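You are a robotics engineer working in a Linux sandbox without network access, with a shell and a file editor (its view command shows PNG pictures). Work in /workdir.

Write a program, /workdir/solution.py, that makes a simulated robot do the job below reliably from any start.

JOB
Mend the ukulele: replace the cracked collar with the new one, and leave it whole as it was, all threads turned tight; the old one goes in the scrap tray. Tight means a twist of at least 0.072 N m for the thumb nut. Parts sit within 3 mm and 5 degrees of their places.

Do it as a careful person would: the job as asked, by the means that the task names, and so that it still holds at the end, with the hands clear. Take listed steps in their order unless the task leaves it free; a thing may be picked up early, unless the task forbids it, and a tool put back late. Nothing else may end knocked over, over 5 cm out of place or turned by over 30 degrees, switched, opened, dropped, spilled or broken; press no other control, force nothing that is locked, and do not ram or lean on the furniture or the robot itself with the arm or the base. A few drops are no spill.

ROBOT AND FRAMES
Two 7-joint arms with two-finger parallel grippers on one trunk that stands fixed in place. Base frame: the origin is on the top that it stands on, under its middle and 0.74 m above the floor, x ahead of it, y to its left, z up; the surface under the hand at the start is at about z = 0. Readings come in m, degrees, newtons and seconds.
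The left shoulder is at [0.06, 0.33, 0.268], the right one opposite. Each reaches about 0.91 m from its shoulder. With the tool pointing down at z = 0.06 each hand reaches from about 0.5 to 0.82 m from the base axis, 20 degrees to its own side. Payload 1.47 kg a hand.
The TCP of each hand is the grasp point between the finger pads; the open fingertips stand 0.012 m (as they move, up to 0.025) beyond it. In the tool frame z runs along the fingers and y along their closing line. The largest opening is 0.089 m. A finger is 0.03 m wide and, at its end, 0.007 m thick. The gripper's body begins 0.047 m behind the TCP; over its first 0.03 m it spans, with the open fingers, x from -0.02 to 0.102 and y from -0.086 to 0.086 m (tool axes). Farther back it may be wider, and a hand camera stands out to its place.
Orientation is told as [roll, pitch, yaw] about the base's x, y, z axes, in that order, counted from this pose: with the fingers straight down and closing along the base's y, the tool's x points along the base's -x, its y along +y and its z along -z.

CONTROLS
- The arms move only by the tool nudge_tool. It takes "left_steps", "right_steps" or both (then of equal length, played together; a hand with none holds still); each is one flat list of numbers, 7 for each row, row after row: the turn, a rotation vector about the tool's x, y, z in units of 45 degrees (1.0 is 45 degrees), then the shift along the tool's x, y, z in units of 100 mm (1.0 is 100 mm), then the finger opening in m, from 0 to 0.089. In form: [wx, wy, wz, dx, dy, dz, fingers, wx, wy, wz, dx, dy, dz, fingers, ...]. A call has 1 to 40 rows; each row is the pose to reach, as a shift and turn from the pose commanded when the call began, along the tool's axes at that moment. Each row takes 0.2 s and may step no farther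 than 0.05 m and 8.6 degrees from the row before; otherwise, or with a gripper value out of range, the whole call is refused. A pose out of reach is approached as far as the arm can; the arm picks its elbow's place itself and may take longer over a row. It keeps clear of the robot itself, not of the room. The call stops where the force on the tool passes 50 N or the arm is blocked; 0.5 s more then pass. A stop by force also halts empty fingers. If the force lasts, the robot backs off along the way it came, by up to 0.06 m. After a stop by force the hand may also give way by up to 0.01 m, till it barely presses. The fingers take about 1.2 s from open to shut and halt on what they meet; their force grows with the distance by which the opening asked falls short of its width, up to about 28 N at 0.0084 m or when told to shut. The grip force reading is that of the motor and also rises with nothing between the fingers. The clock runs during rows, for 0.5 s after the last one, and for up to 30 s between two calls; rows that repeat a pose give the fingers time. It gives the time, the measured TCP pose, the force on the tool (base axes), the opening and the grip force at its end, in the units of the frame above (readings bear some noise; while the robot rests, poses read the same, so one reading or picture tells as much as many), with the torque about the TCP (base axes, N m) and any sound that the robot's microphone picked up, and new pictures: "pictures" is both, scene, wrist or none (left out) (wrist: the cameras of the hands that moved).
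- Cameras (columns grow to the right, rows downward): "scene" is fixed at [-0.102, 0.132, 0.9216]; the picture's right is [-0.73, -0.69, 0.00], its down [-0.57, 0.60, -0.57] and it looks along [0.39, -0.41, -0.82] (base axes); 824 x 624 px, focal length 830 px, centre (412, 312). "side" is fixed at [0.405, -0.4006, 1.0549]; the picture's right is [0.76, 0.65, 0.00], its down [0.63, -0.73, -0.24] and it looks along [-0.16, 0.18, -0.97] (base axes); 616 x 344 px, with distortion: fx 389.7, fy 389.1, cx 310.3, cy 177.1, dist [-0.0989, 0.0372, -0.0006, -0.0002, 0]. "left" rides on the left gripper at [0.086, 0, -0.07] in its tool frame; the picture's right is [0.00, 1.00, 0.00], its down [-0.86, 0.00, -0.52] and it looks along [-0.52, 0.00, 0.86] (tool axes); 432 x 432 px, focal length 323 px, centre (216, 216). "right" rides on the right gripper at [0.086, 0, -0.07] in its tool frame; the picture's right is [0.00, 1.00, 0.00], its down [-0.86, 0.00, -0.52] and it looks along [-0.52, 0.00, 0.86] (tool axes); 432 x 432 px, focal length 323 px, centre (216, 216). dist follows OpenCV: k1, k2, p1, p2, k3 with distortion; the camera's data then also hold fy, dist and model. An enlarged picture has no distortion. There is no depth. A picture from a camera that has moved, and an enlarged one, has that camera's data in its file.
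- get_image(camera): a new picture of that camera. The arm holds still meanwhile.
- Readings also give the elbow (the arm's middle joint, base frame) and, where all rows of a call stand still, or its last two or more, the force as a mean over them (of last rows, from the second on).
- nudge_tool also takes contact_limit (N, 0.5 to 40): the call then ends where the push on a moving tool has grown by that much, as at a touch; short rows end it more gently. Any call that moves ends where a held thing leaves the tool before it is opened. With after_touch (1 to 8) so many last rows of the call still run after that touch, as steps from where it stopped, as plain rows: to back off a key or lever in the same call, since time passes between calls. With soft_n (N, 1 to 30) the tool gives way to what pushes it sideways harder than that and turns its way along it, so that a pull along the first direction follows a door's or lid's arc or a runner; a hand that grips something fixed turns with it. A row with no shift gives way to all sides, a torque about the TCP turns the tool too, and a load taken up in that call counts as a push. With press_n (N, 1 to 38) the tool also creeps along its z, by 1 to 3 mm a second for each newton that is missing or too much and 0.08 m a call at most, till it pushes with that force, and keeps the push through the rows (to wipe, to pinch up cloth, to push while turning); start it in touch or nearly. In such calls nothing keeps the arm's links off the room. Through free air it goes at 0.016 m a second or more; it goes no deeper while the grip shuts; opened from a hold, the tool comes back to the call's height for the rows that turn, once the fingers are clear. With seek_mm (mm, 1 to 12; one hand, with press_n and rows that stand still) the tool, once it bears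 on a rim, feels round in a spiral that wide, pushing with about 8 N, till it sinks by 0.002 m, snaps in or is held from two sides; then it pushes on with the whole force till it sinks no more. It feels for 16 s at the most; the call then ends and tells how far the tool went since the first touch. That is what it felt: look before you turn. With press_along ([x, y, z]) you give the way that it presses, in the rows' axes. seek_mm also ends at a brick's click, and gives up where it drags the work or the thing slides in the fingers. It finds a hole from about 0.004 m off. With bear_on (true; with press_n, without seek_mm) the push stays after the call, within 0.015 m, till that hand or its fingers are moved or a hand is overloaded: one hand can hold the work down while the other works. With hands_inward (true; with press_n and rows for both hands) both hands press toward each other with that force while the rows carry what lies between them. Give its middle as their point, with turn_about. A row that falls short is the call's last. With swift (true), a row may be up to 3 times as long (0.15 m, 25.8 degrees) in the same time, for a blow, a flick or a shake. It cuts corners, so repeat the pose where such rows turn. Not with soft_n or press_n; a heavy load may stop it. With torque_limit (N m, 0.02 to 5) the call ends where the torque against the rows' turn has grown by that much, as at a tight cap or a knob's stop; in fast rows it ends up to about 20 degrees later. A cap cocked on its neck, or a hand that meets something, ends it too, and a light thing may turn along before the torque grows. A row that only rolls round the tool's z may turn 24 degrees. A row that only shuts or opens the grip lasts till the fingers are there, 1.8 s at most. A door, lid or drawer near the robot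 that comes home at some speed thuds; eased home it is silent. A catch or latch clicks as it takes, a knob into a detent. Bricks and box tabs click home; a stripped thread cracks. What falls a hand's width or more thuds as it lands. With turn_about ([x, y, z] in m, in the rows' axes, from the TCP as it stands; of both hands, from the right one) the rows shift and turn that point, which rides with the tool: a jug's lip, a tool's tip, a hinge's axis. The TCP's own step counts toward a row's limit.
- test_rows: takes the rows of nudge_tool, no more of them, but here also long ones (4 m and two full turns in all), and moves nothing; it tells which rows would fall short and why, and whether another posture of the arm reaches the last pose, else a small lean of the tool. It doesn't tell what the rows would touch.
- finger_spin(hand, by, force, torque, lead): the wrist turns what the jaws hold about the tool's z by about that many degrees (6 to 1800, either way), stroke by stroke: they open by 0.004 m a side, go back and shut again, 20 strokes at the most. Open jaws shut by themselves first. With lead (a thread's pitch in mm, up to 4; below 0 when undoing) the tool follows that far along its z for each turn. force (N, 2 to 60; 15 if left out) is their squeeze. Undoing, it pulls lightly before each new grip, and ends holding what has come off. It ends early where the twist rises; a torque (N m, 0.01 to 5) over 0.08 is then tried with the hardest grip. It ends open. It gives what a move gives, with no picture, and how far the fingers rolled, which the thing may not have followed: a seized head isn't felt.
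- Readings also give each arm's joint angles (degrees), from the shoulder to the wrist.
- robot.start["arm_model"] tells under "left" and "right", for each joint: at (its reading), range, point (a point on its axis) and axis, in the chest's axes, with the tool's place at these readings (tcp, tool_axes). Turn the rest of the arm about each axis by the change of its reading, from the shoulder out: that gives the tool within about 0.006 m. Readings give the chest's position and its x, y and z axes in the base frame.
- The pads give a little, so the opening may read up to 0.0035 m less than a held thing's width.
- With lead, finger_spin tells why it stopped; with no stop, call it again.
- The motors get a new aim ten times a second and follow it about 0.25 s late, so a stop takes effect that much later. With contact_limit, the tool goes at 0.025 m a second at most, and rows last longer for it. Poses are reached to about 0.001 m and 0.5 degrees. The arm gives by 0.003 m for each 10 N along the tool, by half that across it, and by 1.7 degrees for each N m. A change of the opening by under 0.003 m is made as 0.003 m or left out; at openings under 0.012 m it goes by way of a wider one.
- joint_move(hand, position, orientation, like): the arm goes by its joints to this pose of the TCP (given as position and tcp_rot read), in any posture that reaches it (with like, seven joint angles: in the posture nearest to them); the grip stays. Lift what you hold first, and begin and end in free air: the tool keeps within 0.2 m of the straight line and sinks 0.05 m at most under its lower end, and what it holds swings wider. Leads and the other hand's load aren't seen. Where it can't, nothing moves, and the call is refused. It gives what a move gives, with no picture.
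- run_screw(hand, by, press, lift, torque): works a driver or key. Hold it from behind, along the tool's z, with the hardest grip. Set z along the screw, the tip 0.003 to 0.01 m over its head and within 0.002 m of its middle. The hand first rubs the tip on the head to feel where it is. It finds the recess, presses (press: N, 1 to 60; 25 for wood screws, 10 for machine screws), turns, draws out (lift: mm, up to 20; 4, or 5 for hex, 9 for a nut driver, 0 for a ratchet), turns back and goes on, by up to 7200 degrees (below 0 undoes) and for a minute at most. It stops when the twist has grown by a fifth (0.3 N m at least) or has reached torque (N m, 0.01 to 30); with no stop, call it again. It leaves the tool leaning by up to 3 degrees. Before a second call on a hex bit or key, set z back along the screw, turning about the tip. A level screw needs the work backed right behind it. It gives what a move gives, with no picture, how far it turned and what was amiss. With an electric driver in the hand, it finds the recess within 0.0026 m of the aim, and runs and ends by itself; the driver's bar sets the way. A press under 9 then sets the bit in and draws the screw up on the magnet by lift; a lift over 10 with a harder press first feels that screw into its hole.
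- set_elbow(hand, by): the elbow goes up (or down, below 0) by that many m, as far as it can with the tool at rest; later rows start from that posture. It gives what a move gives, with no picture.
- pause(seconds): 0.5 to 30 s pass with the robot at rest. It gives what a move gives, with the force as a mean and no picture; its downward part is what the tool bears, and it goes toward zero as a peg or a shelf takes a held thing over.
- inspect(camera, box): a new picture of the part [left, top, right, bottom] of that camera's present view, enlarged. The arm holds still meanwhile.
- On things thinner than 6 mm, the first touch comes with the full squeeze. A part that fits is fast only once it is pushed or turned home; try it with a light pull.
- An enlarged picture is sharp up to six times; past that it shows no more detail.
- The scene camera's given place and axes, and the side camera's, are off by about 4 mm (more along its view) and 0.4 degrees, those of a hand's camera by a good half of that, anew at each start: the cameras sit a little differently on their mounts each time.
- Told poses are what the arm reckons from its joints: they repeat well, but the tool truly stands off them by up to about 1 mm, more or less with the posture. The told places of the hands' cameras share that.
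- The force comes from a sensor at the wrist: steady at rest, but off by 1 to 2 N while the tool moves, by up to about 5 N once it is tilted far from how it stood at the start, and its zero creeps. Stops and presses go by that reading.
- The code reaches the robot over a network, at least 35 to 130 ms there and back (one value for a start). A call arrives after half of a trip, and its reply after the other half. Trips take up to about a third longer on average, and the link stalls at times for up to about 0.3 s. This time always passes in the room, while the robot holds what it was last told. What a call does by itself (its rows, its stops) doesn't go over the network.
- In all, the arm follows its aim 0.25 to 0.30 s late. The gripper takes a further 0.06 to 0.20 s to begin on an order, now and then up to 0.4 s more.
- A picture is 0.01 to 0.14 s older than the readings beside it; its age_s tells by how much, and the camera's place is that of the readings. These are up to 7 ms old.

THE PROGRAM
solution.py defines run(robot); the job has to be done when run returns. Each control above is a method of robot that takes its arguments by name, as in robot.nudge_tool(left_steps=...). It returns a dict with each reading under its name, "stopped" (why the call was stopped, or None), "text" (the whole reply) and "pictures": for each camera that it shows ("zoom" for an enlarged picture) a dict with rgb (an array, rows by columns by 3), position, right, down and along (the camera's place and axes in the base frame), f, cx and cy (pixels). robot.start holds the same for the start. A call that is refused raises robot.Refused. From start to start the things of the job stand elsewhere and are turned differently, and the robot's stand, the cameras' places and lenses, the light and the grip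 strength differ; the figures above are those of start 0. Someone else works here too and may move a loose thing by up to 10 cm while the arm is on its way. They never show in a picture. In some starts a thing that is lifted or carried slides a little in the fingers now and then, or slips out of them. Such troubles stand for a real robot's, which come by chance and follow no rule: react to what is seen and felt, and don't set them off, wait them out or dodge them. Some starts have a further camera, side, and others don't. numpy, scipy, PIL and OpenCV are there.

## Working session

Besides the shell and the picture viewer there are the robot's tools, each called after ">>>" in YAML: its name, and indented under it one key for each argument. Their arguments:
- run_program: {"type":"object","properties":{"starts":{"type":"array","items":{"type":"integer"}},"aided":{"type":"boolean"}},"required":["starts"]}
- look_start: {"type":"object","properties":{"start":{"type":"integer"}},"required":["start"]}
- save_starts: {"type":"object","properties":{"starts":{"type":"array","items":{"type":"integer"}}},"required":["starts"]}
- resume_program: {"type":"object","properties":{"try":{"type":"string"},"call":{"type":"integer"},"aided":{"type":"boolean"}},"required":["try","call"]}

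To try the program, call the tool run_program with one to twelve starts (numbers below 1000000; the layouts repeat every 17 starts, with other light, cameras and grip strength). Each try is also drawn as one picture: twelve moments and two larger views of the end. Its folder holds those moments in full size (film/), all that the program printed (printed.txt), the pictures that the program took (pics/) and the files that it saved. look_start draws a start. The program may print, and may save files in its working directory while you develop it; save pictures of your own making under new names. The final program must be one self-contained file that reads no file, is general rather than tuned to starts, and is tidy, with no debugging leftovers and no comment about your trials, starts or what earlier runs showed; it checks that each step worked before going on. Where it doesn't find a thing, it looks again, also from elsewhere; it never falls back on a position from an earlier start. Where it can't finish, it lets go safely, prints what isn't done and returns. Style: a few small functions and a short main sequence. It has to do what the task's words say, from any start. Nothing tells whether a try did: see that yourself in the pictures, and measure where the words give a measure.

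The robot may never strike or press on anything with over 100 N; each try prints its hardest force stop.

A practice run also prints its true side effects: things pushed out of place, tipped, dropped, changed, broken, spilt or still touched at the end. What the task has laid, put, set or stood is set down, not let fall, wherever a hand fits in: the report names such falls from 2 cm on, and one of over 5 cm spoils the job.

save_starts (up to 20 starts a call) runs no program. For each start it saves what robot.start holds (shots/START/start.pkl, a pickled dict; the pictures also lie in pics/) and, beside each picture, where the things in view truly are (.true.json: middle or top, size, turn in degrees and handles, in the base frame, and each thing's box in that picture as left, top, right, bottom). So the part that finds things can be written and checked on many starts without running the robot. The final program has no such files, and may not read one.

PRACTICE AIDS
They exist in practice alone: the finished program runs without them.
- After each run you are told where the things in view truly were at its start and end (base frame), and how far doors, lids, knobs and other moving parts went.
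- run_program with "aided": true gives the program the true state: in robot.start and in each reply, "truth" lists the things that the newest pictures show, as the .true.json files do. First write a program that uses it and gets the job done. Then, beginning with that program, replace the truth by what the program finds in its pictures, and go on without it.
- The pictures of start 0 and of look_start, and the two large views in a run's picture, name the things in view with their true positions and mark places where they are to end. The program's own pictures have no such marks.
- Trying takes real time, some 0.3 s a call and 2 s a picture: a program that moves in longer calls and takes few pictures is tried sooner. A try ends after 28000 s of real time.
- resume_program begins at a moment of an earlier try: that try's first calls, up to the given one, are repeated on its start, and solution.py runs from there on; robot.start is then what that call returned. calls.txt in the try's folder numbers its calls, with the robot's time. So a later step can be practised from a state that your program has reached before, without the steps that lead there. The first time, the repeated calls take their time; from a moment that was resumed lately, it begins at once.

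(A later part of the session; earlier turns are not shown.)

>>> run_program:
  starts: [20400,31332,42502,52703,64213,75553,86706,98607,119025]

```text
start 20400: the program ran to its end; ended at 693 s after 263 calls; force stops 0; side effects: none; picture: runs/052_start20400/film.png
truly, at the start (base frame, m): collar middle [0.323, 0.044, 0.009], turned -112.0 degrees; peg button middle [0.294, -0.171, 0.06], turned -90.0 degrees; collar middle [0.336, -0.171, 0.047], turned -90.0 degrees; peg button middle [0.336, -0.171, 0.06], turned -90.0 degrees; collar middle [0.294, -0.12, 0.047], turned -90.0 degrees; peg button middle [0.294, -0.12, 0.06], turned -90.0 degrees; collar middle [0.336, -0.12, 0.047], turned -90.0 degrees; peg button middle [0.336, -0.12, 0.06], turned -90.0 degrees; thumb nut middle [0.294, -0.171, 0.073], turned -90.0 degrees; thumb nut middle [0.336, -0.171, 0.073], turned -90.0 degrees; thumb nut middle [0.294, -0.12, 0.073], turned -90.0 degrees; thumb nut middle [0.336, -0.12, 0.073], turned -90.0 degrees; cracked collar middle [0.294, -0.171, 0.047], turned -90.0 degrees; koa scrap top [0.094, -0.136, 0.004], turned -75.0 degrees; leaflet middle [0.593, -0.091, 0.133], turned -75.0 degrees; blue tray middle [0.323, 0.044, 0.005], turned -112.0 degrees
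truly, at the end (base frame, m): collar middle [0.294, -0.172, 0.047], turned -102.0 degrees; peg button middle [0.294, -0.171, 0.06], turned -90.0 degrees; collar middle [0.336, -0.171, 0.047], turned -90.0 degrees; peg button middle [0.336, -0.171, 0.06], turned -90.0 degrees; collar middle [0.294, -0.12, 0.047], turned -90.0 degrees; peg button middle [0.294, -0.12, 0.06], turned -90.0 degrees; collar middle [0.336, -0.12, 0.047], turned -90.0 degrees; peg button middle [0.336, -0.12, 0.06], turned -90.0 degrees; thumb nut middle [0.294, -0.171, 0.073], turned 115.0 degrees; thumb nut middle [0.336, -0.171, 0.073], turned -90.0 degrees; thumb nut middle [0.294, -0.12, 0.073], turned -90.0 degrees; thumb nut middle [0.336, -0.12, 0.073], turned -90.0 degrees; cracked collar middle [0.094, -0.137, 0.009], turned 95.0 degrees; koa scrap top [0.094, -0.136, 0.004], turned -75.0 degrees; wax tin middle [0.355, -0.755, 0.017], turned -102.0 degrees; blue tray middle [0.323, 0.044, 0.005], turned -112.0 degrees
lay_aside: the thumb nut slipped out

start 31332: the program ran to its end; ended at 687 s after 240 calls; force stops 0; side effects: none; picture: runs/052_start31332/film.png
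truly, at the start (base frame, m): collar middle [0.181, 0.025, 0.009], turned -107.0 degrees; peg button middle [0.244, -0.121, 0.06], turned -90.0 degrees; collar middle [0.286, -0.121, 0.047], turned -90.0 degrees; peg button middle [0.286, -0.121, 0.06], turned -90.0 degrees; collar middle [0.244, -0.07, 0.047], turned -90.0 degrees; peg button middle [0.244, -0.07, 0.06], turned -90.0 degrees; collar middle [0.286, -0.07, 0.047], turned -90.0 degrees; peg button middle [0.286, -0.07, 0.06], turned -90.0 degrees; thumb nut middle [0.244, -0.121, 0.073], turned -90.0 degrees; thumb nut middle [0.286, -0.121, 0.073], turned -90.0 degrees; thumb nut middle [0.244, -0.07, 0.073], turned -90.0 degrees; thumb nut middle [0.286, -0.07, 0.073], turned -90.0 degrees; cracked collar middle [0.244, -0.121, 0.047], turned -90.0 degrees; koa scrap top [0.338, 0.062, 0.004], turned -94.0 degrees; leaflet middle [0.55, -0.109, 0.133], turned -107.0 degrees; scrap tray middle [0.338, 0.062, 0.01], turned -94.0 degrees
truly, at the end (base frame, m): collar middle [0.244, -0.121, 0.047], turned -113.0 degrees; peg button middle [0.244, -0.121, 0.06], turned -91.0 degrees; collar middle [0.286, -0.121, 0.047], turned -90.0 degrees; peg button middle [0.286, -0.121, 0.06], turned -90.0 degrees; collar middle [0.244, -0.07, 0.047], turned -90.0 degrees; peg button middle [0.244, -0.07, 0.06], turned -90.0 degrees; collar middle [0.286, -0.07, 0.047], turned -90.0 degrees; peg button middle [0.286, -0.07, 0.06], turned -90.0 degrees; thumb nut middle [0.244, -0.121, 0.073], turned 81.0 degrees; thumb nut middle [0.286, -0.121, 0.073], turned -90.0 degrees; thumb nut middle [0.244, -0.07, 0.073], turned -90.0 degrees; thumb nut middle [0.286, -0.07, 0.073], turned -90.0 degrees; cracked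 collar middle [0.339, 0.062, 0.009], turned -92.0 degrees; koa scrap top [0.338, 0.062, 0.004], turned -94.0 degrees; wax tin middle [0.305, -0.705, 0.017], turned -102.0 degrees; scrap tray middle [0.338, 0.062, 0.01], turned -94.0 degrees

start 42502: the program ran to its end; ended at 733 s after 263 calls; force stops 0; side effects: none; picture: runs/052_start42502/film.png
truly, at the start (base frame, m): collar middle [0.133, -0.217, 0.009], turned -64.0 degrees; peg button middle [0.258, -0.196, 0.06], turned -45.0 degrees; collar middle [0.288, -0.166, 0.047], turned -45.0 degrees; peg button middle [0.288, -0.166, 0.06], turned -45.0 degrees; collar middle [0.222, -0.16, 0.047], turned -45.0 degrees; peg button middle [0.222, -0.16, 0.06], turned -45.0 degrees; collar middle [0.252, -0.13, 0.047], turned -45.0 degrees; peg button middle [0.252, -0.13, 0.06], turned -45.0 degrees; thumb nut middle [0.258, -0.196, 0.073], turned -45.0 degrees; thumb nut middle [0.288, -0.166, 0.073], turned -45.0 degrees; thumb nut middle [0.222, -0.16, 0.073], turned -45.0 degrees; thumb nut middle [0.252, -0.13, 0.073], turned -45.0 degrees; cracked collar middle [0.258, -0.196, 0.047], turned -45.0 degrees; koa scrap top [0.182, -0.029, 0.004], turned 62.0 degrees; leaflet middle [0.536, -0.045, 0.133], turned -35.0 degrees; scrap tray middle [0.182, -0.029, 0.01], turned 62.0 degrees
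truly, at the end (base frame, m): collar middle [0.258, -0.197, 0.047], turned 131.0 degrees; peg button middle [0.258, -0.196, 0.06], turned -45.0 degrees; collar middle [0.288, -0.166, 0.047], turned -45.0 degrees; peg button middle [0.288, -0.166, 0.06], turned -45.0 degrees; collar middle [0.222, -0.16, 0.047], turned -45.0 degrees; peg button middle [0.222, -0.16, 0.06], turned -45.0 degrees; collar middle [0.252, -0.13, 0.047], turned -45.0 degrees; peg button middle [0.252, -0.13, 0.06], turned -45.0 degrees; thumb nut middle [0.258, -0.196, 0.073], turned -67.0 degrees; thumb nut middle [0.288, -0.166, 0.073], turned -45.0 degrees; thumb nut middle [0.222, -0.16, 0.073], turned -45.0 degrees; thumb nut middle [0.252, -0.13, 0.073], turned -45.0 degrees; cracked collar middle [0.18, -0.029, 0.009], turned -97.0 degrees; koa scrap top [0.182, -0.029, 0.004], turned 62.0 degrees; leaflet middle [0.536, -0.045, 0.133], turned -35.0 degrees; scrap tray middle [0.182, -0.029, 0.01], turned 62.0 degrees
put_on: the hand cannot get there

start 52703: the program ran to its end; ended at 661 s after 235 calls; force stops 0; side effects: none; picture: runs/052_start52703/film.png
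truly, at the start (base frame, m): collar middle [0.21, 0.028, 0.009], turned -80.0 degrees; peg button middle [0.294, -0.171, 0.06], turned -90.0 degrees; collar middle [0.336, -0.171, 0.047], turned -90.0 degrees; peg button middle [0.336, -0.171, 0.06], turned -90.0 degrees; collar middle [0.294, -0.12, 0.047], turned -90.0 degrees; peg button middle [0.294, -0.12, 0.06], turned -90.0 degrees; collar middle [0.336, -0.12, 0.047], turned -90.0 degrees; peg button middle [0.336, -0.12, 0.06], turned -90.0 degrees; thumb nut middle [0.294, -0.171, 0.073], turned -90.0 degrees; thumb nut middle [0.336, -0.171, 0.073], turned -90.0 degrees; thumb nut middle [0.294, -0.12, 0.073], turned -90.0 degrees; thumb nut middle [0.336, -0.12, 0.073], turned -90.0 degrees; cracked collar middle [0.294, -0.171, 0.047], turned -90.0 degrees; koa scrap top [0.444, -0.035, 0.004], turned 153.0 degrees; scrap tray middle [0.444, -0.035, 0.01], turned 153.0 degrees; leaflet middle [0.659, -0.167, 0.133], turned -89.0 degrees
truly, at the end (base frame, m): collar middle [0.295, -0.171, 0.047], turned -78.0 degrees; peg button middle [0.294, -0.171, 0.06], turned -90.0 degrees; collar middle [0.336, -0.171, 0.047], turned -90.0 degrees; peg button middle [0.336, -0.171, 0.06], turned -90.0 degrees; collar middle [0.294, -0.12, 0.047], turned -90.0 degrees; peg button middle [0.294, -0.12, 0.06], turned -90.0 degrees; collar middle [0.336, -0.12, 0.047], turned -90.0 degrees; peg button middle [0.336, -0.12, 0.06], turned -90.0 degrees; thumb nut middle [0.294, -0.171, 0.073], turned 69.0 degrees; thumb nut middle [0.336, -0.171, 0.073], turned -90.0 degrees; thumb nut middle [0.294, -0.12, 0.073], turned -90.0 degrees; thumb nut middle [0.336, -0.12, 0.073], turned -90.0 degrees; cracked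 collar middle [0.446, -0.035, 0.009], turned -51.0 degrees; koa scrap top [0.444, -0.035, 0.004], turned 153.0 degrees; wax tin middle [0.355, -0.755, 0.017], turned -102.0 degrees; blue tray middle [0.21, 0.028, 0.005], turned -80.0 degrees

start 64213: the program ran to its end; ended at 773 s after 295 calls; force stops 0; side effects: none; picture: runs/052_start64213/film.png
truly, at the start (base frame, m): collar middle [0.196, 0.102, 0.009], turned -113.0 degrees; peg button middle [0.194, -0.121, 0.06], turned -90.0 degrees; collar middle [0.236, -0.121, 0.047], turned -90.0 degrees; peg button middle [0.236, -0.121, 0.06], turned -90.0 degrees; collar middle [0.194, -0.07, 0.047], turned -90.0 degrees; peg button middle [0.194, -0.07, 0.06], turned -90.0 degrees; collar middle [0.236, -0.07, 0.047], turned -90.0 degrees; peg button middle [0.236, -0.07, 0.06], turned -90.0 degrees; thumb nut middle [0.194, -0.121, 0.073], turned -90.0 degrees; thumb nut middle [0.236, -0.121, 0.073], turned -90.0 degrees; thumb nut middle [0.194, -0.07, 0.073], turned -90.0 degrees; thumb nut middle [0.236, -0.07, 0.073], turned -90.0 degrees; cracked collar middle [0.194, -0.121, 0.047], turned -90.0 degrees; koa scrap top [0.309, -0.085, 0.004], turned -4.0 degrees; leaflet middle [0.53, -0.21, 0.133], turned -84.0 degrees; scrap tray middle [0.309, -0.085, 0.01], turned -4.0 degrees
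truly, at the end (base frame, m): collar middle [0.194, -0.121, 0.047], turned -126.0 degrees; peg button middle [0.194, -0.121, 0.06], turned -89.0 degrees; collar middle [0.236, -0.121, 0.047], turned -90.0 degrees; peg button middle [0.236, -0.121, 0.06], turned -90.0 degrees; collar middle [0.194, -0.07, 0.047], turned -90.0 degrees; peg button middle [0.194, -0.07, 0.06], turned -90.0 degrees; collar middle [0.236, -0.07, 0.047], turned -90.0 degrees; peg button middle [0.236, -0.07, 0.06], turned -90.0 degrees; thumb nut middle [0.194, -0.121, 0.073], turned -110.0 degrees; thumb nut middle [0.236, -0.121, 0.073], turned -90.0 degrees; thumb nut middle [0.194, -0.07, 0.073], turned -90.0 degrees; thumb nut middle [0.236, -0.07, 0.073], turned -90.0 degrees; cracked collar middle [0.308, -0.084, 0.009], turned 78.0 degrees; koa scrap top [0.309, -0.085, 0.004], turned -4.0 degrees; scrap tray middle [0.309, -0.085, 0.01], turned -4.0 degrees; wax tin middle [0.255, -0.705, 0.017], turned -102.0 degrees
put_on: the peg button is no longer there
put_on: the peg button slipped out
put_on: the thumb nut slipped out

start 75553: the program ran to its end; ended at 663 s after 240 calls; force stops 0; side effects: none; picture: runs/052_start75553/film.png
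truly, at the start (base frame, m): collar middle [0.22, -0.056, 0.009], turned -128.0 degrees; peg button middle [0.294, -0.171, 0.06], turned -90.0 degrees; collar middle [0.336, -0.171, 0.047], turned -90.0 degrees; peg button middle [0.336, -0.171, 0.06], turned -90.0 degrees; collar middle [0.294, -0.12, 0.047], turned -90.0 degrees; peg button middle [0.294, -0.12, 0.06], turned -90.0 degrees; collar middle [0.336, -0.12, 0.047], turned -90.0 degrees; peg button middle [0.336, -0.12, 0.06], turned -90.0 degrees; thumb nut middle [0.294, -0.171, 0.073], turned -90.0 degrees; thumb nut middle [0.336, -0.171, 0.073], turned -90.0 degrees; thumb nut middle [0.294, -0.12, 0.073], turned -90.0 degrees; thumb nut middle [0.336, -0.12, 0.073], turned -90.0 degrees; cracked collar middle [0.294, -0.171, 0.047], turned -90.0 degrees; koa scrap top [0.424, -0.058, 0.004], turned 91.0 degrees; scrap tray middle [0.424, -0.058, 0.01], turned 91.0 degrees; blue tray middle [0.22, -0.056, 0.005], turned -128.0 degrees
truly, at the end (base frame, m): collar middle [0.294, -0.171, 0.047], turned -104.0 degrees; peg button middle [0.294, -0.171, 0.06], turned -89.0 degrees; collar middle [0.336, -0.171, 0.047], turned -90.0 degrees; peg button middle [0.336, -0.171, 0.06], turned -90.0 degrees; collar middle [0.294, -0.12, 0.047], turned -90.0 degrees; peg button middle [0.294, -0.12, 0.06], turned -90.0 degrees; collar middle [0.336, -0.12, 0.047], turned -90.0 degrees; peg button middle [0.336, -0.12, 0.06], turned -90.0 degrees; thumb nut middle [0.294, -0.171, 0.073], turned 11.0 degrees; thumb nut middle [0.336, -0.171, 0.073], turned -90.0 degrees; thumb nut middle [0.294, -0.12, 0.073], turned -90.0 degrees; thumb nut middle [0.336, -0.12, 0.073], turned -90.0 degrees; cracked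 collar middle [0.423, -0.058, 0.009], turned 81.0 degrees; koa scrap top [0.424, -0.059, 0.004], turned 91.0 degrees; wax tin middle [0.355, -0.755, 0.017], turned -102.0 degrees; blue tray middle [0.22, -0.056, 0.005], turned -128.0 degrees

start 86706: the program ran to its end; ended at 737 s after 256 calls; force stops 0; side effects: none; picture: runs/052_start86706/film.png
truly, at the start (base frame, m): collar middle [0.287, 0.066, 0.009], turned -95.0 degrees; peg button middle [0.194, -0.171, 0.06], turned -90.0 degrees; collar middle [0.236, -0.171, 0.047], turned -90.0 degrees; peg button middle [0.236, -0.171, 0.06], turned -90.0 degrees; collar middle [0.194, -0.12, 0.047], turned -90.0 degrees; peg button middle [0.194, -0.12, 0.06], turned -90.0 degrees; collar middle [0.236, -0.12, 0.047], turned -90.0 degrees; peg button middle [0.236, -0.12, 0.06], turned -90.0 degrees; thumb nut middle [0.194, -0.171, 0.073], turned -90.0 degrees; thumb nut middle [0.236, -0.171, 0.073], turned -90.0 degrees; thumb nut middle [0.194, -0.12, 0.073], turned -90.0 degrees; thumb nut middle [0.236, -0.12, 0.073], turned -90.0 degrees; cracked collar middle [0.194, -0.171, 0.047], turned -90.0 degrees; koa scrap top [0.344, -0.117, 0.004], turned 71.0 degrees; wax tin middle [0.255, -0.755, 0.017], turned -102.0 degrees; leaflet middle [0.532, -0.248, 0.133], turned -95.0 degrees
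truly, at the end (base frame, m): collar middle [0.194, -0.171, 0.047], turned -99.0 degrees; peg button middle [0.194, -0.171, 0.06], turned 90.0 degrees; collar middle [0.236, -0.171, 0.047], turned -90.0 degrees; peg button middle [0.236, -0.171, 0.06], turned -90.0 degrees; collar middle [0.194, -0.12, 0.047], turned -90.0 degrees; peg button middle [0.194, -0.12, 0.06], turned -90.0 degrees; collar middle [0.236, -0.12, 0.047], turned -90.0 degrees; peg button middle [0.236, -0.12, 0.06], turned -90.0 degrees; thumb nut middle [0.194, -0.171, 0.073], turned 100.0 degrees; thumb nut middle [0.236, -0.171, 0.073], turned -90.0 degrees; thumb nut middle [0.194, -0.12, 0.073], turned -90.0 degrees; thumb nut middle [0.236, -0.12, 0.073], turned -90.0 degrees; cracked collar middle [0.346, -0.117, 0.009], turned 75.0 degrees; koa scrap top [0.344, -0.117, 0.004], turned 71.0 degrees; scrap tray middle [0.344, -0.117, 0.01], turned 71.0 degrees; wax tin middle [0.255, -0.755, 0.017], turned -102.0 degrees
put_on: the peg button is no longer there

start 98607: the program ran to its end; ended at 676 s after 239 calls; force stops 0; side effects: none; picture: runs/052_start98607/film.png
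truly, at the start (base frame, m): collar middle [0.173, -0.08, 0.009], turned -84.0 degrees; peg button middle [0.294, -0.171, 0.06], turned -90.0 degrees; collar middle [0.336, -0.171, 0.047], turned -90.0 degrees; peg button middle [0.336, -0.171, 0.06], turned -90.0 degrees; collar middle [0.294, -0.12, 0.047], turned -90.0 degrees; peg button middle [0.294, -0.12, 0.06], turned -90.0 degrees; collar middle [0.336, -0.12, 0.047], turned -90.0 degrees; peg button middle [0.336, -0.12, 0.06], turned -90.0 degrees; thumb nut middle [0.294, -0.171, 0.073], turned -90.0 degrees; thumb nut middle [0.336, -0.171, 0.073], turned -90.0 degrees; thumb nut middle [0.294, -0.12, 0.073], turned -90.0 degrees; thumb nut middle [0.336, -0.12, 0.073], turned -90.0 degrees; cracked collar middle [0.294, -0.171, 0.047], turned -90.0 degrees; koa scrap top [0.437, -0.121, 0.004], turned 35.0 degrees; scrap tray middle [0.437, -0.121, 0.01], turned 35.0 degrees; leaflet middle [0.615, -0.225, 0.133], turned -91.0 degrees
truly, at the end (base frame, m): collar middle [0.294, -0.171, 0.047], turned -61.0 degrees; peg button middle [0.294, -0.171, 0.06], turned -90.0 degrees; collar middle [0.336, -0.171, 0.047], turned -90.0 degrees; peg button middle [0.336, -0.171, 0.06], turned -90.0 degrees; collar middle [0.294, -0.12, 0.047], turned -90.0 degrees; peg button middle [0.294, -0.12, 0.06], turned -90.0 degrees; collar middle [0.336, -0.12, 0.047], turned -90.0 degrees; peg button middle [0.336, -0.12, 0.06], turned -90.0 degrees; thumb nut middle [0.294, -0.171, 0.073], turned 85.0 degrees; thumb nut middle [0.336, -0.171, 0.073], turned -90.0 degrees; thumb nut middle [0.294, -0.12, 0.073], turned -90.0 degrees; thumb nut middle [0.336, -0.12, 0.073], turned -90.0 degrees; cracked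 collar middle [0.439, -0.121, 0.009], turned 81.0 degrees; koa scrap top [0.437, -0.121, 0.004], turned 35.0 degrees; wax tin middle [0.355, -0.755, 0.017], turned -102.0 degrees; blue tray middle [0.173, -0.08, 0.005], turned -84.0 degrees

start 119025: the program ran to its end; ended at 668 s after 244 calls; force stops 0; side effects: none; picture: runs/052_start119025/film.png
truly, at the start (base frame, m): collar middle [0.15, 0.015, 0.009], turned -77.0 degrees; peg button middle [0.244, -0.171, 0.06], turned -90.0 degrees; collar middle [0.286, -0.171, 0.047], turned -90.0 degrees; peg button middle [0.286, -0.171, 0.06], turned -90.0 degrees; collar middle [0.244, -0.12, 0.047], turned -90.0 degrees; peg button middle [0.244, -0.12, 0.06], turned -90.0 degrees; collar middle [0.286, -0.12, 0.047], turned -90.0 degrees; peg button middle [0.286, -0.12, 0.06], turned -90.0 degrees; thumb nut middle [0.244, -0.171, 0.073], turned -90.0 degrees; thumb nut middle [0.286, -0.171, 0.073], turned -90.0 degrees; thumb nut middle [0.244, -0.12, 0.073], turned -90.0 degrees; thumb nut middle [0.286, -0.12, 0.073], turned -90.0 degrees; cracked collar middle [0.244, -0.171, 0.047], turned -90.0 degrees; koa scrap top [0.377, -0.194, 0.004], turned 90.0 degrees; leaflet middle [0.551, -0.207, 0.133], turned -96.0 degrees; scrap tray middle [0.377, -0.194, 0.01], turned 90.0 degrees
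truly, at the end (base frame, m): collar middle [0.245, -0.171, 0.047], turned 94.0 degrees; peg button middle [0.244, -0.171, 0.06], turned -91.0 degrees; collar middle [0.286, -0.171, 0.047], turned -90.0 degrees; peg button middle [0.286, -0.171, 0.06], turned -90.0 degrees; collar middle [0.244, -0.12, 0.047], turned -90.0 degrees; peg button middle [0.244, -0.12, 0.06], turned -90.0 degrees; collar middle [0.286, -0.12, 0.047], turned -90.0 degrees; peg button middle [0.286, -0.12, 0.06], turned -90.0 degrees; thumb nut middle [0.244, -0.171, 0.073], turned -5.0 degrees; thumb nut middle [0.286, -0.171, 0.073], turned -90.0 degrees; thumb nut middle [0.244, -0.12, 0.073], turned -90.0 degrees; thumb nut middle [0.286, -0.12, 0.073], turned -90.0 degrees; cracked collar middle [0.378, -0.195, 0.009], turned 75.0 degrees; koa scrap top [0.377, -0.194, 0.004], turned 90.0 degrees; wax tin middle [0.305, -0.755, 0.017], turned -102.0 degrees; scrap tray middle [0.377, -0.194, 0.01], turned 90.0 degrees
```

View /workdir/runs/052_start64213/film.png

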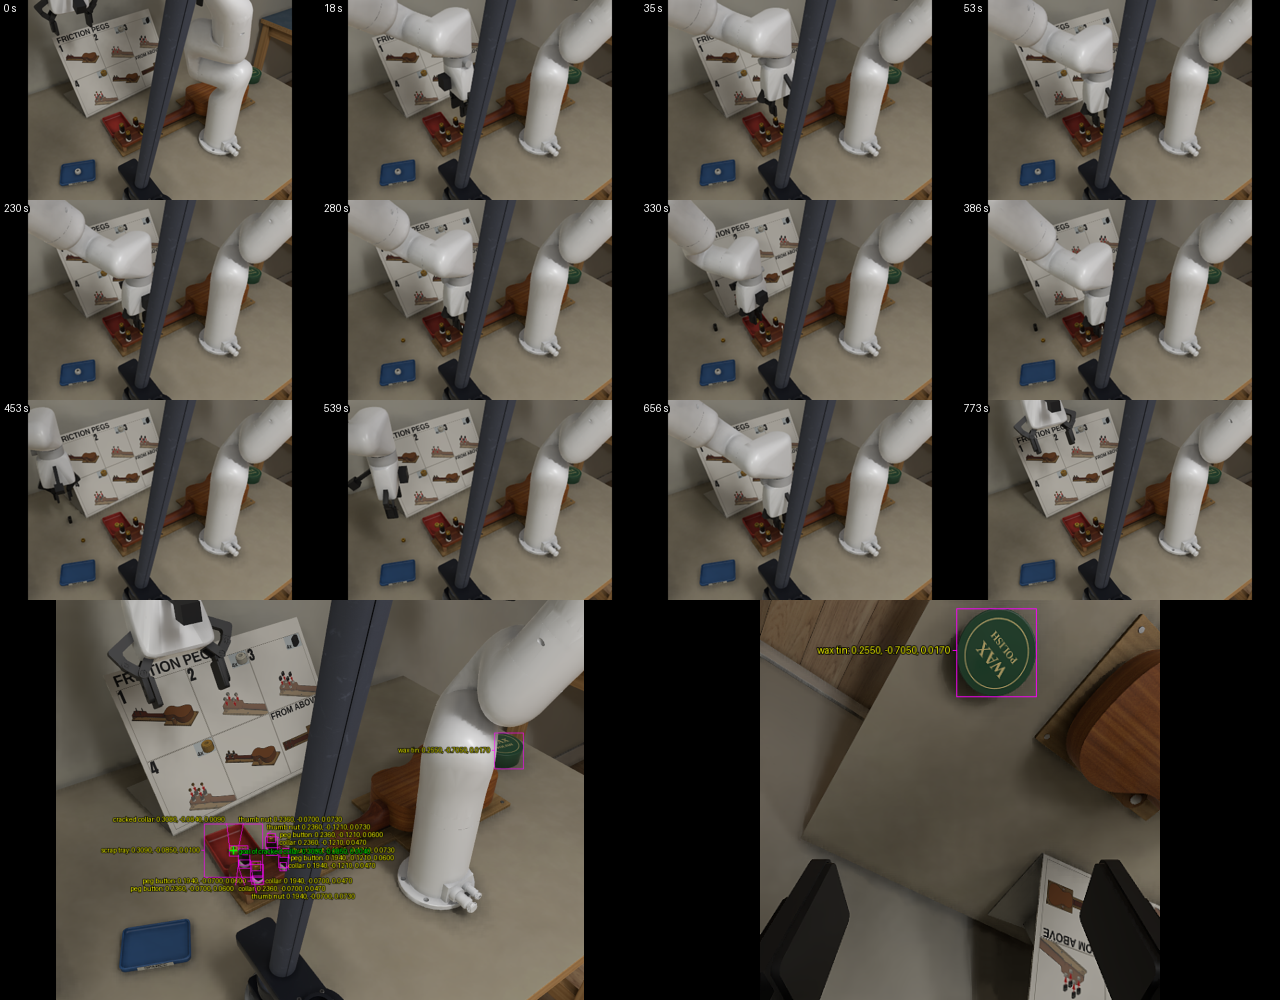

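```bash
cd /workdir && ls runs/052_start86706 && cat chk.sh && cut -c1-200 runs/052_start86706/calls.txt | sed -n 1,12p && ls runs/052_start86706/pics | wc -l
```

```text
calls.txt
film
film.png
pics
printed.txt
solution.py
for r in "$@"; do echo "$r: $(grep END $r/log.txt | cut -c1-50) | $(grep -c 'TROUBLE in \(put_on\|lay_aside\|scrap\|tighten\)' $r/log.txt) troubles | $(grep "finger_spin.*'by': 360" $r/log.txt | tail -1 | sed 's/.*torque.: \([0-9.]*\)}.*\] /\1 /' | cut -c1-110)"; done
1 3.4 s joint_move
2 3.4 s test_rows
3 4.8 s joint_move
4 5.8 s nudge_tool
5 5.9 s get_image
6 6.0 s inspect
7 7.1 s test_rows
8 8.9 s joint_move
9 9.9 s nudge_tool
10 10.0 s inspect
11 11.1 s test_rows
12 11.2 s test_rows
140
```

>>> run_program:
  starts: [221009,331510,442011,510012,595013,680014,765015,850016]

```text
start 221009: the program ran to its end; ended at 695 s after 246 calls; force stops 0; side effects: none; picture: runs/053_start221009/film.png
truly, at the start (base frame, m): collar middle [0.215, 0.111, 0.009], turned -70.0 degrees; peg button middle [0.244, -0.121, 0.06], turned -90.0 degrees; collar middle [0.286, -0.121, 0.047], turned -90.0 degrees; peg button middle [0.286, -0.121, 0.06], turned -90.0 degrees; collar middle [0.244, -0.07, 0.047], turned -90.0 degrees; peg button middle [0.244, -0.07, 0.06], turned -90.0 degrees; collar middle [0.286, -0.07, 0.047], turned -90.0 degrees; peg button middle [0.286, -0.07, 0.06], turned -90.0 degrees; thumb nut middle [0.244, -0.121, 0.073], turned -90.0 degrees; thumb nut middle [0.286, -0.121, 0.073], turned -90.0 degrees; thumb nut middle [0.244, -0.07, 0.073], turned -90.0 degrees; thumb nut middle [0.286, -0.07, 0.073], turned -90.0 degrees; cracked collar middle [0.244, -0.121, 0.047], turned -90.0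 degrees; koa scrap top [0.372, 0.068, 0.004], turned -110.0 degrees; scrap tray middle [0.372, 0.068, 0.01], turned -110.0 degrees; leaflet middle [0.557, -0.123, 0.133], turned -93.0 degrees
truly, at the end (base frame, m): collar middle [0.244, -0.121, 0.047], turned -73.0 degrees; peg button middle [0.244, -0.121, 0.06], turned -90.0 degrees; collar middle [0.286, -0.121, 0.047], turned -90.0 degrees; peg button middle [0.286, -0.121, 0.06], turned -90.0 degrees; collar middle [0.244, -0.07, 0.047], turned -90.0 degrees; peg button middle [0.244, -0.07, 0.06], turned -90.0 degrees; collar middle [0.286, -0.07, 0.047], turned -90.0 degrees; peg button middle [0.286, -0.07, 0.06], turned -90.0 degrees; thumb nut middle [0.244, -0.121, 0.073], turned 80.0 degrees; thumb nut middle [0.286, -0.121, 0.073], turned -90.0 degrees; thumb nut middle [0.244, -0.07, 0.073], turned -90.0 degrees; thumb nut middle [0.286, -0.07, 0.073], turned -90.0 degrees; cracked collar middle [0.372, 0.066, 0.009], turned -105.0 degrees; koa scrap top [0.372, 0.068, 0.004], turned -110.0 degrees; wax tin middle [0.305, -0.705, 0.017], turned -102.0 degrees; scrap tray middle [0.372, 0.068, 0.01], turned -110.0 degrees

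start 331510: the program ran to its end; ended at 665 s after 240 calls; force stops 0; side effects: none; picture: runs/053_start331510/film.png
truly, at the start (base frame, m): collar middle [0.368, 0.02, 0.009], turned -128.0 degrees; peg button middle [0.294, -0.171, 0.06], turned -90.0 degrees; collar middle [0.336, -0.171, 0.047], turned -90.0 degrees; peg button middle [0.336, -0.171, 0.06], turned -90.0 degrees; collar middle [0.294, -0.12, 0.047], turned -90.0 degrees; peg button middle [0.294, -0.12, 0.06], turned -90.0 degrees; collar middle [0.336, -0.12, 0.047], turned -90.0 degrees; peg button middle [0.336, -0.12, 0.06], turned -90.0 degrees; thumb nut middle [0.294, -0.171, 0.073], turned -90.0 degrees; thumb nut middle [0.336, -0.171, 0.073], turned -90.0 degrees; thumb nut middle [0.294, -0.12, 0.073], turned -90.0 degrees; thumb nut middle [0.336, -0.12, 0.073], turned -90.0 degrees; cracked collar middle [0.294, -0.171, 0.047], turned -90.0 degrees; koa scrap top [0.398, -0.149, 0.004], turned 91.0 degrees; leaflet middle [0.589, -0.208, 0.133], turned -84.0 degrees; blue tray middle [0.368, 0.02, 0.005], turned -128.0 degrees
truly, at the end (base frame, m): collar middle [0.294, -0.172, 0.047], turned -111.0 degrees; peg button middle [0.294, -0.171, 0.06], turned -90.0 degrees; collar middle [0.336, -0.171, 0.047], turned -90.0 degrees; peg button middle [0.336, -0.171, 0.06], turned -90.0 degrees; collar middle [0.294, -0.12, 0.047], turned -90.0 degrees; peg button middle [0.294, -0.12, 0.06], turned -90.0 degrees; collar middle [0.336, -0.12, 0.047], turned -90.0 degrees; peg button middle [0.336, -0.12, 0.06], turned -90.0 degrees; thumb nut middle [0.294, -0.171, 0.073], turned 80.0 degrees; thumb nut middle [0.336, -0.171, 0.073], turned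 -90.0 degrees; thumb nut middle [0.294, -0.12, 0.073], turned -90.0 degrees; thumb nut middle [0.336, -0.12, 0.073], turned -90.0 degrees; cracked collar middle [0.398, -0.15, 0.009], turned 80.0 degrees; koa scrap top [0.398, -0.149, 0.004], turned 91.0 degrees; wax tin middle [0.355, -0.755, 0.017], turned -102.0 degrees; blue tray middle [0.368, 0.02, 0.005], turned -128.0 degrees

start 442011: the program ran to its end; ended at 674 s after 238 calls; force stops 0; side effects: none; picture: runs/053_start442011/film.png
truly, at the start (base frame, m): collar middle [0.235, -0.008, 0.009], turned -112.0 degrees; peg button middle [0.294, -0.171, 0.06], turned -90.0 degrees; collar middle [0.336, -0.171, 0.047], turned -90.0 degrees; peg button middle [0.336, -0.171, 0.06], turned -90.0 degrees; collar middle [0.294, -0.12, 0.047], turned -90.0 degrees; peg button middle [0.294, -0.12, 0.06], turned -90.0 degrees; collar middle [0.336, -0.12, 0.047], turned -90.0 degrees; peg button middle [0.336, -0.12, 0.06], turned -90.0 degrees; thumb nut middle [0.294, -0.171, 0.073], turned -90.0 degrees; thumb nut middle [0.336, -0.171, 0.073], turned -90.0 degrees; thumb nut middle [0.294, -0.12, 0.073], turned -90.0 degrees; thumb nut middle [0.336, -0.12, 0.073], turned -90.0 degrees; cracked collar middle [0.294, -0.171, 0.047], turned -90.0 degrees; koa scrap top [0.423, -0.076, 0.004], turned 95.0 degrees; scrap tray middle [0.423, -0.076, 0.01], turned 95.0 degrees; leaflet middle [0.609, -0.13, 0.133], turned -97.0 degrees
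truly, at the end (base frame, m): collar middle [0.294, -0.171, 0.047], turned -104.0 degrees; peg button middle [0.294, -0.171, 0.06], turned -90.0 degrees; collar middle [0.336, -0.171, 0.047], turned -90.0 degrees; peg button middle [0.336, -0.171, 0.06], turned -90.0 degrees; collar middle [0.294, -0.12, 0.047], turned -90.0 degrees; peg button middle [0.294, -0.12, 0.06], turned -90.0 degrees; collar middle [0.336, -0.12, 0.047], turned -90.0 degrees; peg button middle [0.336, -0.12, 0.06], turned -90.0 degrees; thumb nut middle [0.294, -0.171, 0.073], turned 83.0 degrees; thumb nut middle [0.336, -0.171, 0.073], turned -90.0 degrees; thumb nut middle [0.294, -0.12, 0.073], turned -90.0 degrees; thumb nut middle [0.336, -0.12, 0.073], turned -90.0 degrees; cracked collar middle [0.423, -0.076, 0.009], turned 89.0 degrees; koa scrap top [0.423, -0.076, 0.004], turned 95.0 degrees; wax tin middle [0.355, -0.755, 0.017], turned -102.0 degrees; blue tray middle [0.235, -0.008, 0.005], turned -112.0 degrees

start 510012: the program ran to its end; ended at 718 s after 240 calls; force stops 0; side effects: none; picture: runs/053_start510012/film.png
truly, at the start (base frame, m): collar middle [0.059, -0.14, 0.009], turned -67.0 degrees; peg button middle [0.258, -0.196, 0.06], turned -45.0 degrees; collar middle [0.288, -0.166, 0.047], turned -45.0 degrees; peg button middle [0.288, -0.166, 0.06], turned -45.0 degrees; collar middle [0.222, -0.16, 0.047], turned -45.0 degrees; peg button middle [0.222, -0.16, 0.06], turned -45.0 degrees; collar middle [0.252, -0.13, 0.047], turned -45.0 degrees; peg button middle [0.252, -0.13, 0.06], turned -45.0 degrees; thumb nut middle [0.258, -0.196, 0.073], turned -45.0 degrees; thumb nut middle [0.288, -0.166, 0.073],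 turned -45.0 degrees; thumb nut middle [0.222, -0.16, 0.073], turned -45.0 degrees; thumb nut middle [0.252, -0.13, 0.073], turned -45.0 degrees; cracked collar middle [0.258, -0.196, 0.047], turned -45.0 degrees; koa scrap top [0.191, -0.019, 0.004], turned 31.0 degrees; leaflet middle [0.473, 0.055, 0.133], turned -45.0 degrees; scrap tray middle [0.191, -0.019, 0.01], turned 31.0 degrees
truly, at the end (base frame, m): collar middle [0.258, -0.196, 0.047], turned 167.0 degrees; peg button middle [0.258, -0.196, 0.06], turned -45.0 degrees; collar middle [0.288, -0.166, 0.047], turned -45.0 degrees; peg button middle [0.288, -0.166, 0.06], turned -45.0 degrees; collar middle [0.222, -0.16, 0.047], turned -45.0 degrees; peg button middle [0.222, -0.16, 0.06], turned -45.0 degrees; collar middle [0.252, -0.13, 0.047], turned -45.0 degrees; peg button middle [0.252, -0.13, 0.06], turned -45.0 degrees; thumb nut middle [0.258, -0.196, 0.073], turned -124.0 degrees; thumb nut middle [0.288, -0.166, 0.073], turned -45.0 degrees; thumb nut middle [0.222, -0.16, 0.073], turned -45.0 degrees; thumb nut middle [0.252, -0.13, 0.073], turned -45.0 degrees; cracked collar middle [0.191, -0.021, 0.009], turned 124.0 degrees; koa scrap top [0.191, -0.019, 0.004], turned 31.0 degrees; leaflet middle [0.473, 0.055, 0.133], turned -45.0 degrees; scrap tray middle [0.191, -0.019, 0.01], turned 31.0 degrees

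start 595013: the program ran to its end; ended at 664 s after 239 calls; force stops 0; side effects: none; picture: runs/053_start595013/film.png
truly, at the start (base frame, m): collar middle [0.161, 0.063, 0.009], turned -108.0 degrees; peg button middle [0.294, -0.171, 0.06], turned -90.0 degrees; collar middle [0.336, -0.171, 0.047], turned -90.0 degrees; peg button middle [0.336, -0.171, 0.06], turned -90.0 degrees; collar middle [0.294, -0.12, 0.047], turned -90.0 degrees; peg button middle [0.294, -0.12, 0.06], turned -90.0 degrees; collar middle [0.336, -0.12, 0.047], turned -90.0 degrees; peg button middle [0.336, -0.12, 0.06], turned -90.0 degrees; thumb nut middle [0.294, -0.171, 0.073], turned -90.0 degrees; thumb nut middle [0.336, -0.171, 0.073], turned -90.0 degrees; thumb nut middle [0.294, -0.12, 0.073], turned -90.0 degrees; thumb nut middle [0.336, -0.12, 0.073], turned -90.0 degrees; cracked collar middle [0.294, -0.171, 0.047], turned -90.0 degrees; koa scrap top [0.354, 0.079, 0.004], turned -72.0 degrees; leaflet middle [0.569, -0.171, 0.133], turned -89.0 degrees; scrap tray middle [0.354, 0.079, 0.01], turned -72.0 degrees
truly, at the end (base frame, m): collar middle [0.294, -0.172, 0.047], turned 83.0 degrees; peg button middle [0.294, -0.171, 0.06], turned -90.0 degrees; collar middle [0.336, -0.171, 0.047], turned -90.0 degrees; peg button middle [0.336, -0.171, 0.06], turned -90.0 degrees; collar middle [0.294, -0.12, 0.047], turned -90.0 degrees; peg button middle [0.294, -0.12, 0.06], turned -90.0 degrees; collar middle [0.336, -0.12, 0.047], turned -90.0 degrees; peg button middle [0.336, -0.12, 0.06], turned -90.0 degrees; thumb nut middle [0.294, -0.171, 0.073], turned 82.0 degrees; thumb nut middle [0.336, -0.171, 0.073], turned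 -90.0 degrees; thumb nut middle [0.294, -0.12, 0.073], turned -90.0 degrees; thumb nut middle [0.336, -0.12, 0.073], turned -90.0 degrees; cracked collar middle [0.355, 0.08, 0.009], turned -80.0 degrees; koa scrap top [0.354, 0.079, 0.004], turned -72.0 degrees; wax tin middle [0.355, -0.755, 0.017], turned -102.0 degrees; scrap tray middle [0.354, 0.079, 0.01], turned -72.0 degrees

start 680014: the program ran to its end; ended at 670 s after 240 calls; force stops 0; side effects: none; picture: runs/053_start680014/film.png
truly, at the start (base frame, m): collar middle [0.217, -0.077, 0.009], turned -128.0 degrees; peg button middle [0.294, -0.171, 0.06], turned -90.0 degrees; collar middle [0.336, -0.171, 0.047], turned -90.0 degrees; peg button middle [0.336, -0.171, 0.06], turned -90.0 degrees; collar middle [0.294, -0.12, 0.047], turned -90.0 degrees; peg button middle [0.294, -0.12, 0.06], turned -90.0 degrees; collar middle [0.336, -0.12, 0.047], turned -90.0 degrees; peg button middle [0.336, -0.12, 0.06], turned -90.0 degrees; thumb nut middle [0.294, -0.171, 0.073], turned -90.0 degrees; thumb nut middle [0.336, -0.171, 0.073], turned -90.0 degrees; thumb nut middle [0.294, -0.12, 0.073], turned -90.0 degrees; thumb nut middle [0.336, -0.12, 0.073], turned -90.0 degrees; cracked collar middle [0.294, -0.171, 0.047], turned -90.0 degrees; koa scrap top [0.449, -0.04, 0.004], turned -30.0 degrees; scrap tray middle [0.449, -0.04, 0.01], turned -30.0 degrees; leaflet middle [0.645, -0.186, 0.133], turned -92.0 degrees
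truly, at the end (base frame, m): collar middle [0.294, -0.171, 0.047], turned -106.0 degrees; peg button middle [0.294, -0.171, 0.06], turned -90.0 degrees; collar middle [0.336, -0.171, 0.047], turned -90.0 degrees; peg button middle [0.336, -0.171, 0.06], turned -90.0 degrees; collar middle [0.294, -0.12, 0.047], turned -90.0 degrees; peg button middle [0.294, -0.12, 0.06], turned -90.0 degrees; collar middle [0.336, -0.12, 0.047], turned -90.0 degrees; peg button middle [0.336, -0.12, 0.06], turned -90.0 degrees; thumb nut middle [0.294, -0.171, 0.073], turned -13.0 degrees; thumb nut middle [0.336, -0.171, 0.073], turned -90.0 degrees; thumb nut middle [0.294, -0.12, 0.073], turned -90.0 degrees; thumb nut middle [0.336, -0.12, 0.073], turned -90.0 degrees; cracked collar middle [0.447, -0.038, 0.009], turned -54.0 degrees; koa scrap top [0.448, -0.04, 0.004], turned -30.0 degrees; wax tin middle [0.355, -0.755, 0.017], turned -102.0 degrees; blue tray middle [0.217, -0.077, 0.005], turned -128.0 degrees

start 765015: the program ran to its end; ended at 678 s after 238 calls; force stops 0; side effects: none; picture: runs/053_start765015/film.png
truly, at the start (base frame, m): collar middle [0.227, 0.018, 0.009], turned -113.0 degrees; peg button middle [0.244, -0.171, 0.06], turned -90.0 degrees; collar middle [0.286, -0.171, 0.047], turned -90.0 degrees; peg button middle [0.286, -0.171, 0.06], turned -90.0 degrees; collar middle [0.244, -0.12, 0.047], turned -90.0 degrees; peg button middle [0.244, -0.12, 0.06], turned -90.0 degrees; collar middle [0.286, -0.12, 0.047], turned -90.0 degrees; peg button middle [0.286, -0.12, 0.06], turned -90.0 degrees; thumb nut middle [0.244, -0.171, 0.073], turned -90.0 degrees; thumb nut middle [0.286, -0.171, 0.073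], turned -90.0 degrees; thumb nut middle [0.244, -0.12, 0.073], turned -90.0 degrees; thumb nut middle [0.286, -0.12, 0.073], turned -90.0 degrees; cracked collar middle [0.244, -0.171, 0.047], turned -90.0 degrees; koa scrap top [0.409, 0.04, 0.004], turned -121.0 degrees; leaflet middle [0.586, -0.287, 0.133], turned -88.0 degrees; scrap tray middle [0.409, 0.04, 0.01], turned -121.0 degrees
truly, at the end (base frame, m): collar middle [0.244, -0.172, 0.047], turned -100.0 degrees; peg button middle [0.244, -0.171, 0.06], turned -90.0 degrees; collar middle [0.286, -0.171, 0.047], turned -90.0 degrees; peg button middle [0.286, -0.171, 0.06], turned -90.0 degrees; collar middle [0.244, -0.12, 0.047], turned -90.0 degrees; peg button middle [0.244, -0.12, 0.06], turned -90.0 degrees; collar middle [0.286, -0.12, 0.047], turned -90.0 degrees; peg button middle [0.286, -0.12, 0.06], turned -90.0 degrees; thumb nut middle [0.244, -0.171, 0.073], turned -109.0 degrees; thumb nut middle [0.286, -0.171, 0.073], turned -90.0 degrees; thumb nut middle [0.244, -0.12, 0.073], turned -90.0 degrees; thumb nut middle [0.286, -0.12, 0.073], turned -90.0 degrees; cracked collar middle [0.41, 0.04, 0.009], turned 57.0 degrees; koa scrap top [0.409, 0.04, 0.004], turned -121.0 degrees; wax tin middle [0.305, -0.755, 0.017], turned -102.0 degrees; blue tray middle [0.227, 0.018, 0.005], turned -113.0 degrees

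start 850016: the program ran to its end; ended at 697 s after 274 calls; force stops 0; side effects: none; picture: runs/053_start850016/film.png
truly, at the start (base frame, m): collar middle [0.202, 0.02, 0.009], turned -88.0 degrees; peg button middle [0.294, -0.171, 0.06], turned -90.0 degrees; collar middle [0.336, -0.171, 0.047], turned -90.0 degrees; peg button middle [0.336, -0.171, 0.06], turned -90.0 degrees; collar middle [0.294, -0.12, 0.047], turned -90.0 degrees; peg button middle [0.294, -0.12, 0.06], turned -90.0 degrees; collar middle [0.336, -0.12, 0.047], turned -90.0 degrees; peg button middle [0.336, -0.12, 0.06], turned -90.0 degrees; thumb nut middle [0.294, -0.171, 0.073], turned -90.0 degrees; thumb nut middle [0.336, -0.171, 0.073], turned -90.0 degrees; thumb nut middle [0.294, -0.12, 0.073], turned -90.0 degrees; thumb nut middle [0.336, -0.12, 0.073], turned -90.0 degrees; cracked collar middle [0.294, -0.171, 0.047], turned -90.0 degrees; koa scrap top [0.39, 0.06, 0.004], turned -125.0 degrees; scrap tray middle [0.39, 0.06, 0.01], turned -125.0 degrees; leaflet middle [0.596, -0.243, 0.133], turned -94.0 degrees
truly, at the end (base frame, m): collar middle [0.294, -0.171, 0.047], turned -91.0 degrees; peg button middle [0.294, -0.171, 0.06], turned -90.0 degrees; collar middle [0.336, -0.171, 0.047], turned -90.0 degrees; peg button middle [0.336, -0.171, 0.06], turned -90.0 degrees; collar middle [0.294, -0.12, 0.047], turned -90.0 degrees; peg button middle [0.294, -0.12, 0.06], turned -90.0 degrees; collar middle [0.336, -0.12, 0.047], turned -90.0 degrees; peg button middle [0.336, -0.12, 0.06], turned -90.0 degrees; thumb nut middle [0.294, -0.171, 0.073], turned 48.0 degrees; thumb nut middle [0.336, -0.171, 0.073], turned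 -90.0 degrees; thumb nut middle [0.294, -0.12, 0.073], turned -90.0 degrees; thumb nut middle [0.336, -0.12, 0.073], turned -90.0 degrees; cracked collar middle [0.39, 0.06, 0.009], turned 59.0 degrees; koa scrap top [0.39, 0.06, 0.004], turned -125.0 degrees; wax tin middle [0.355, -0.755, 0.017], turned -102.0 degrees; blue tray middle [0.202, 0.02, 0.005], turned -88.0 degrees
put_on: the thumb nut is no longer there
put_on: the thumb nut slipped out
```

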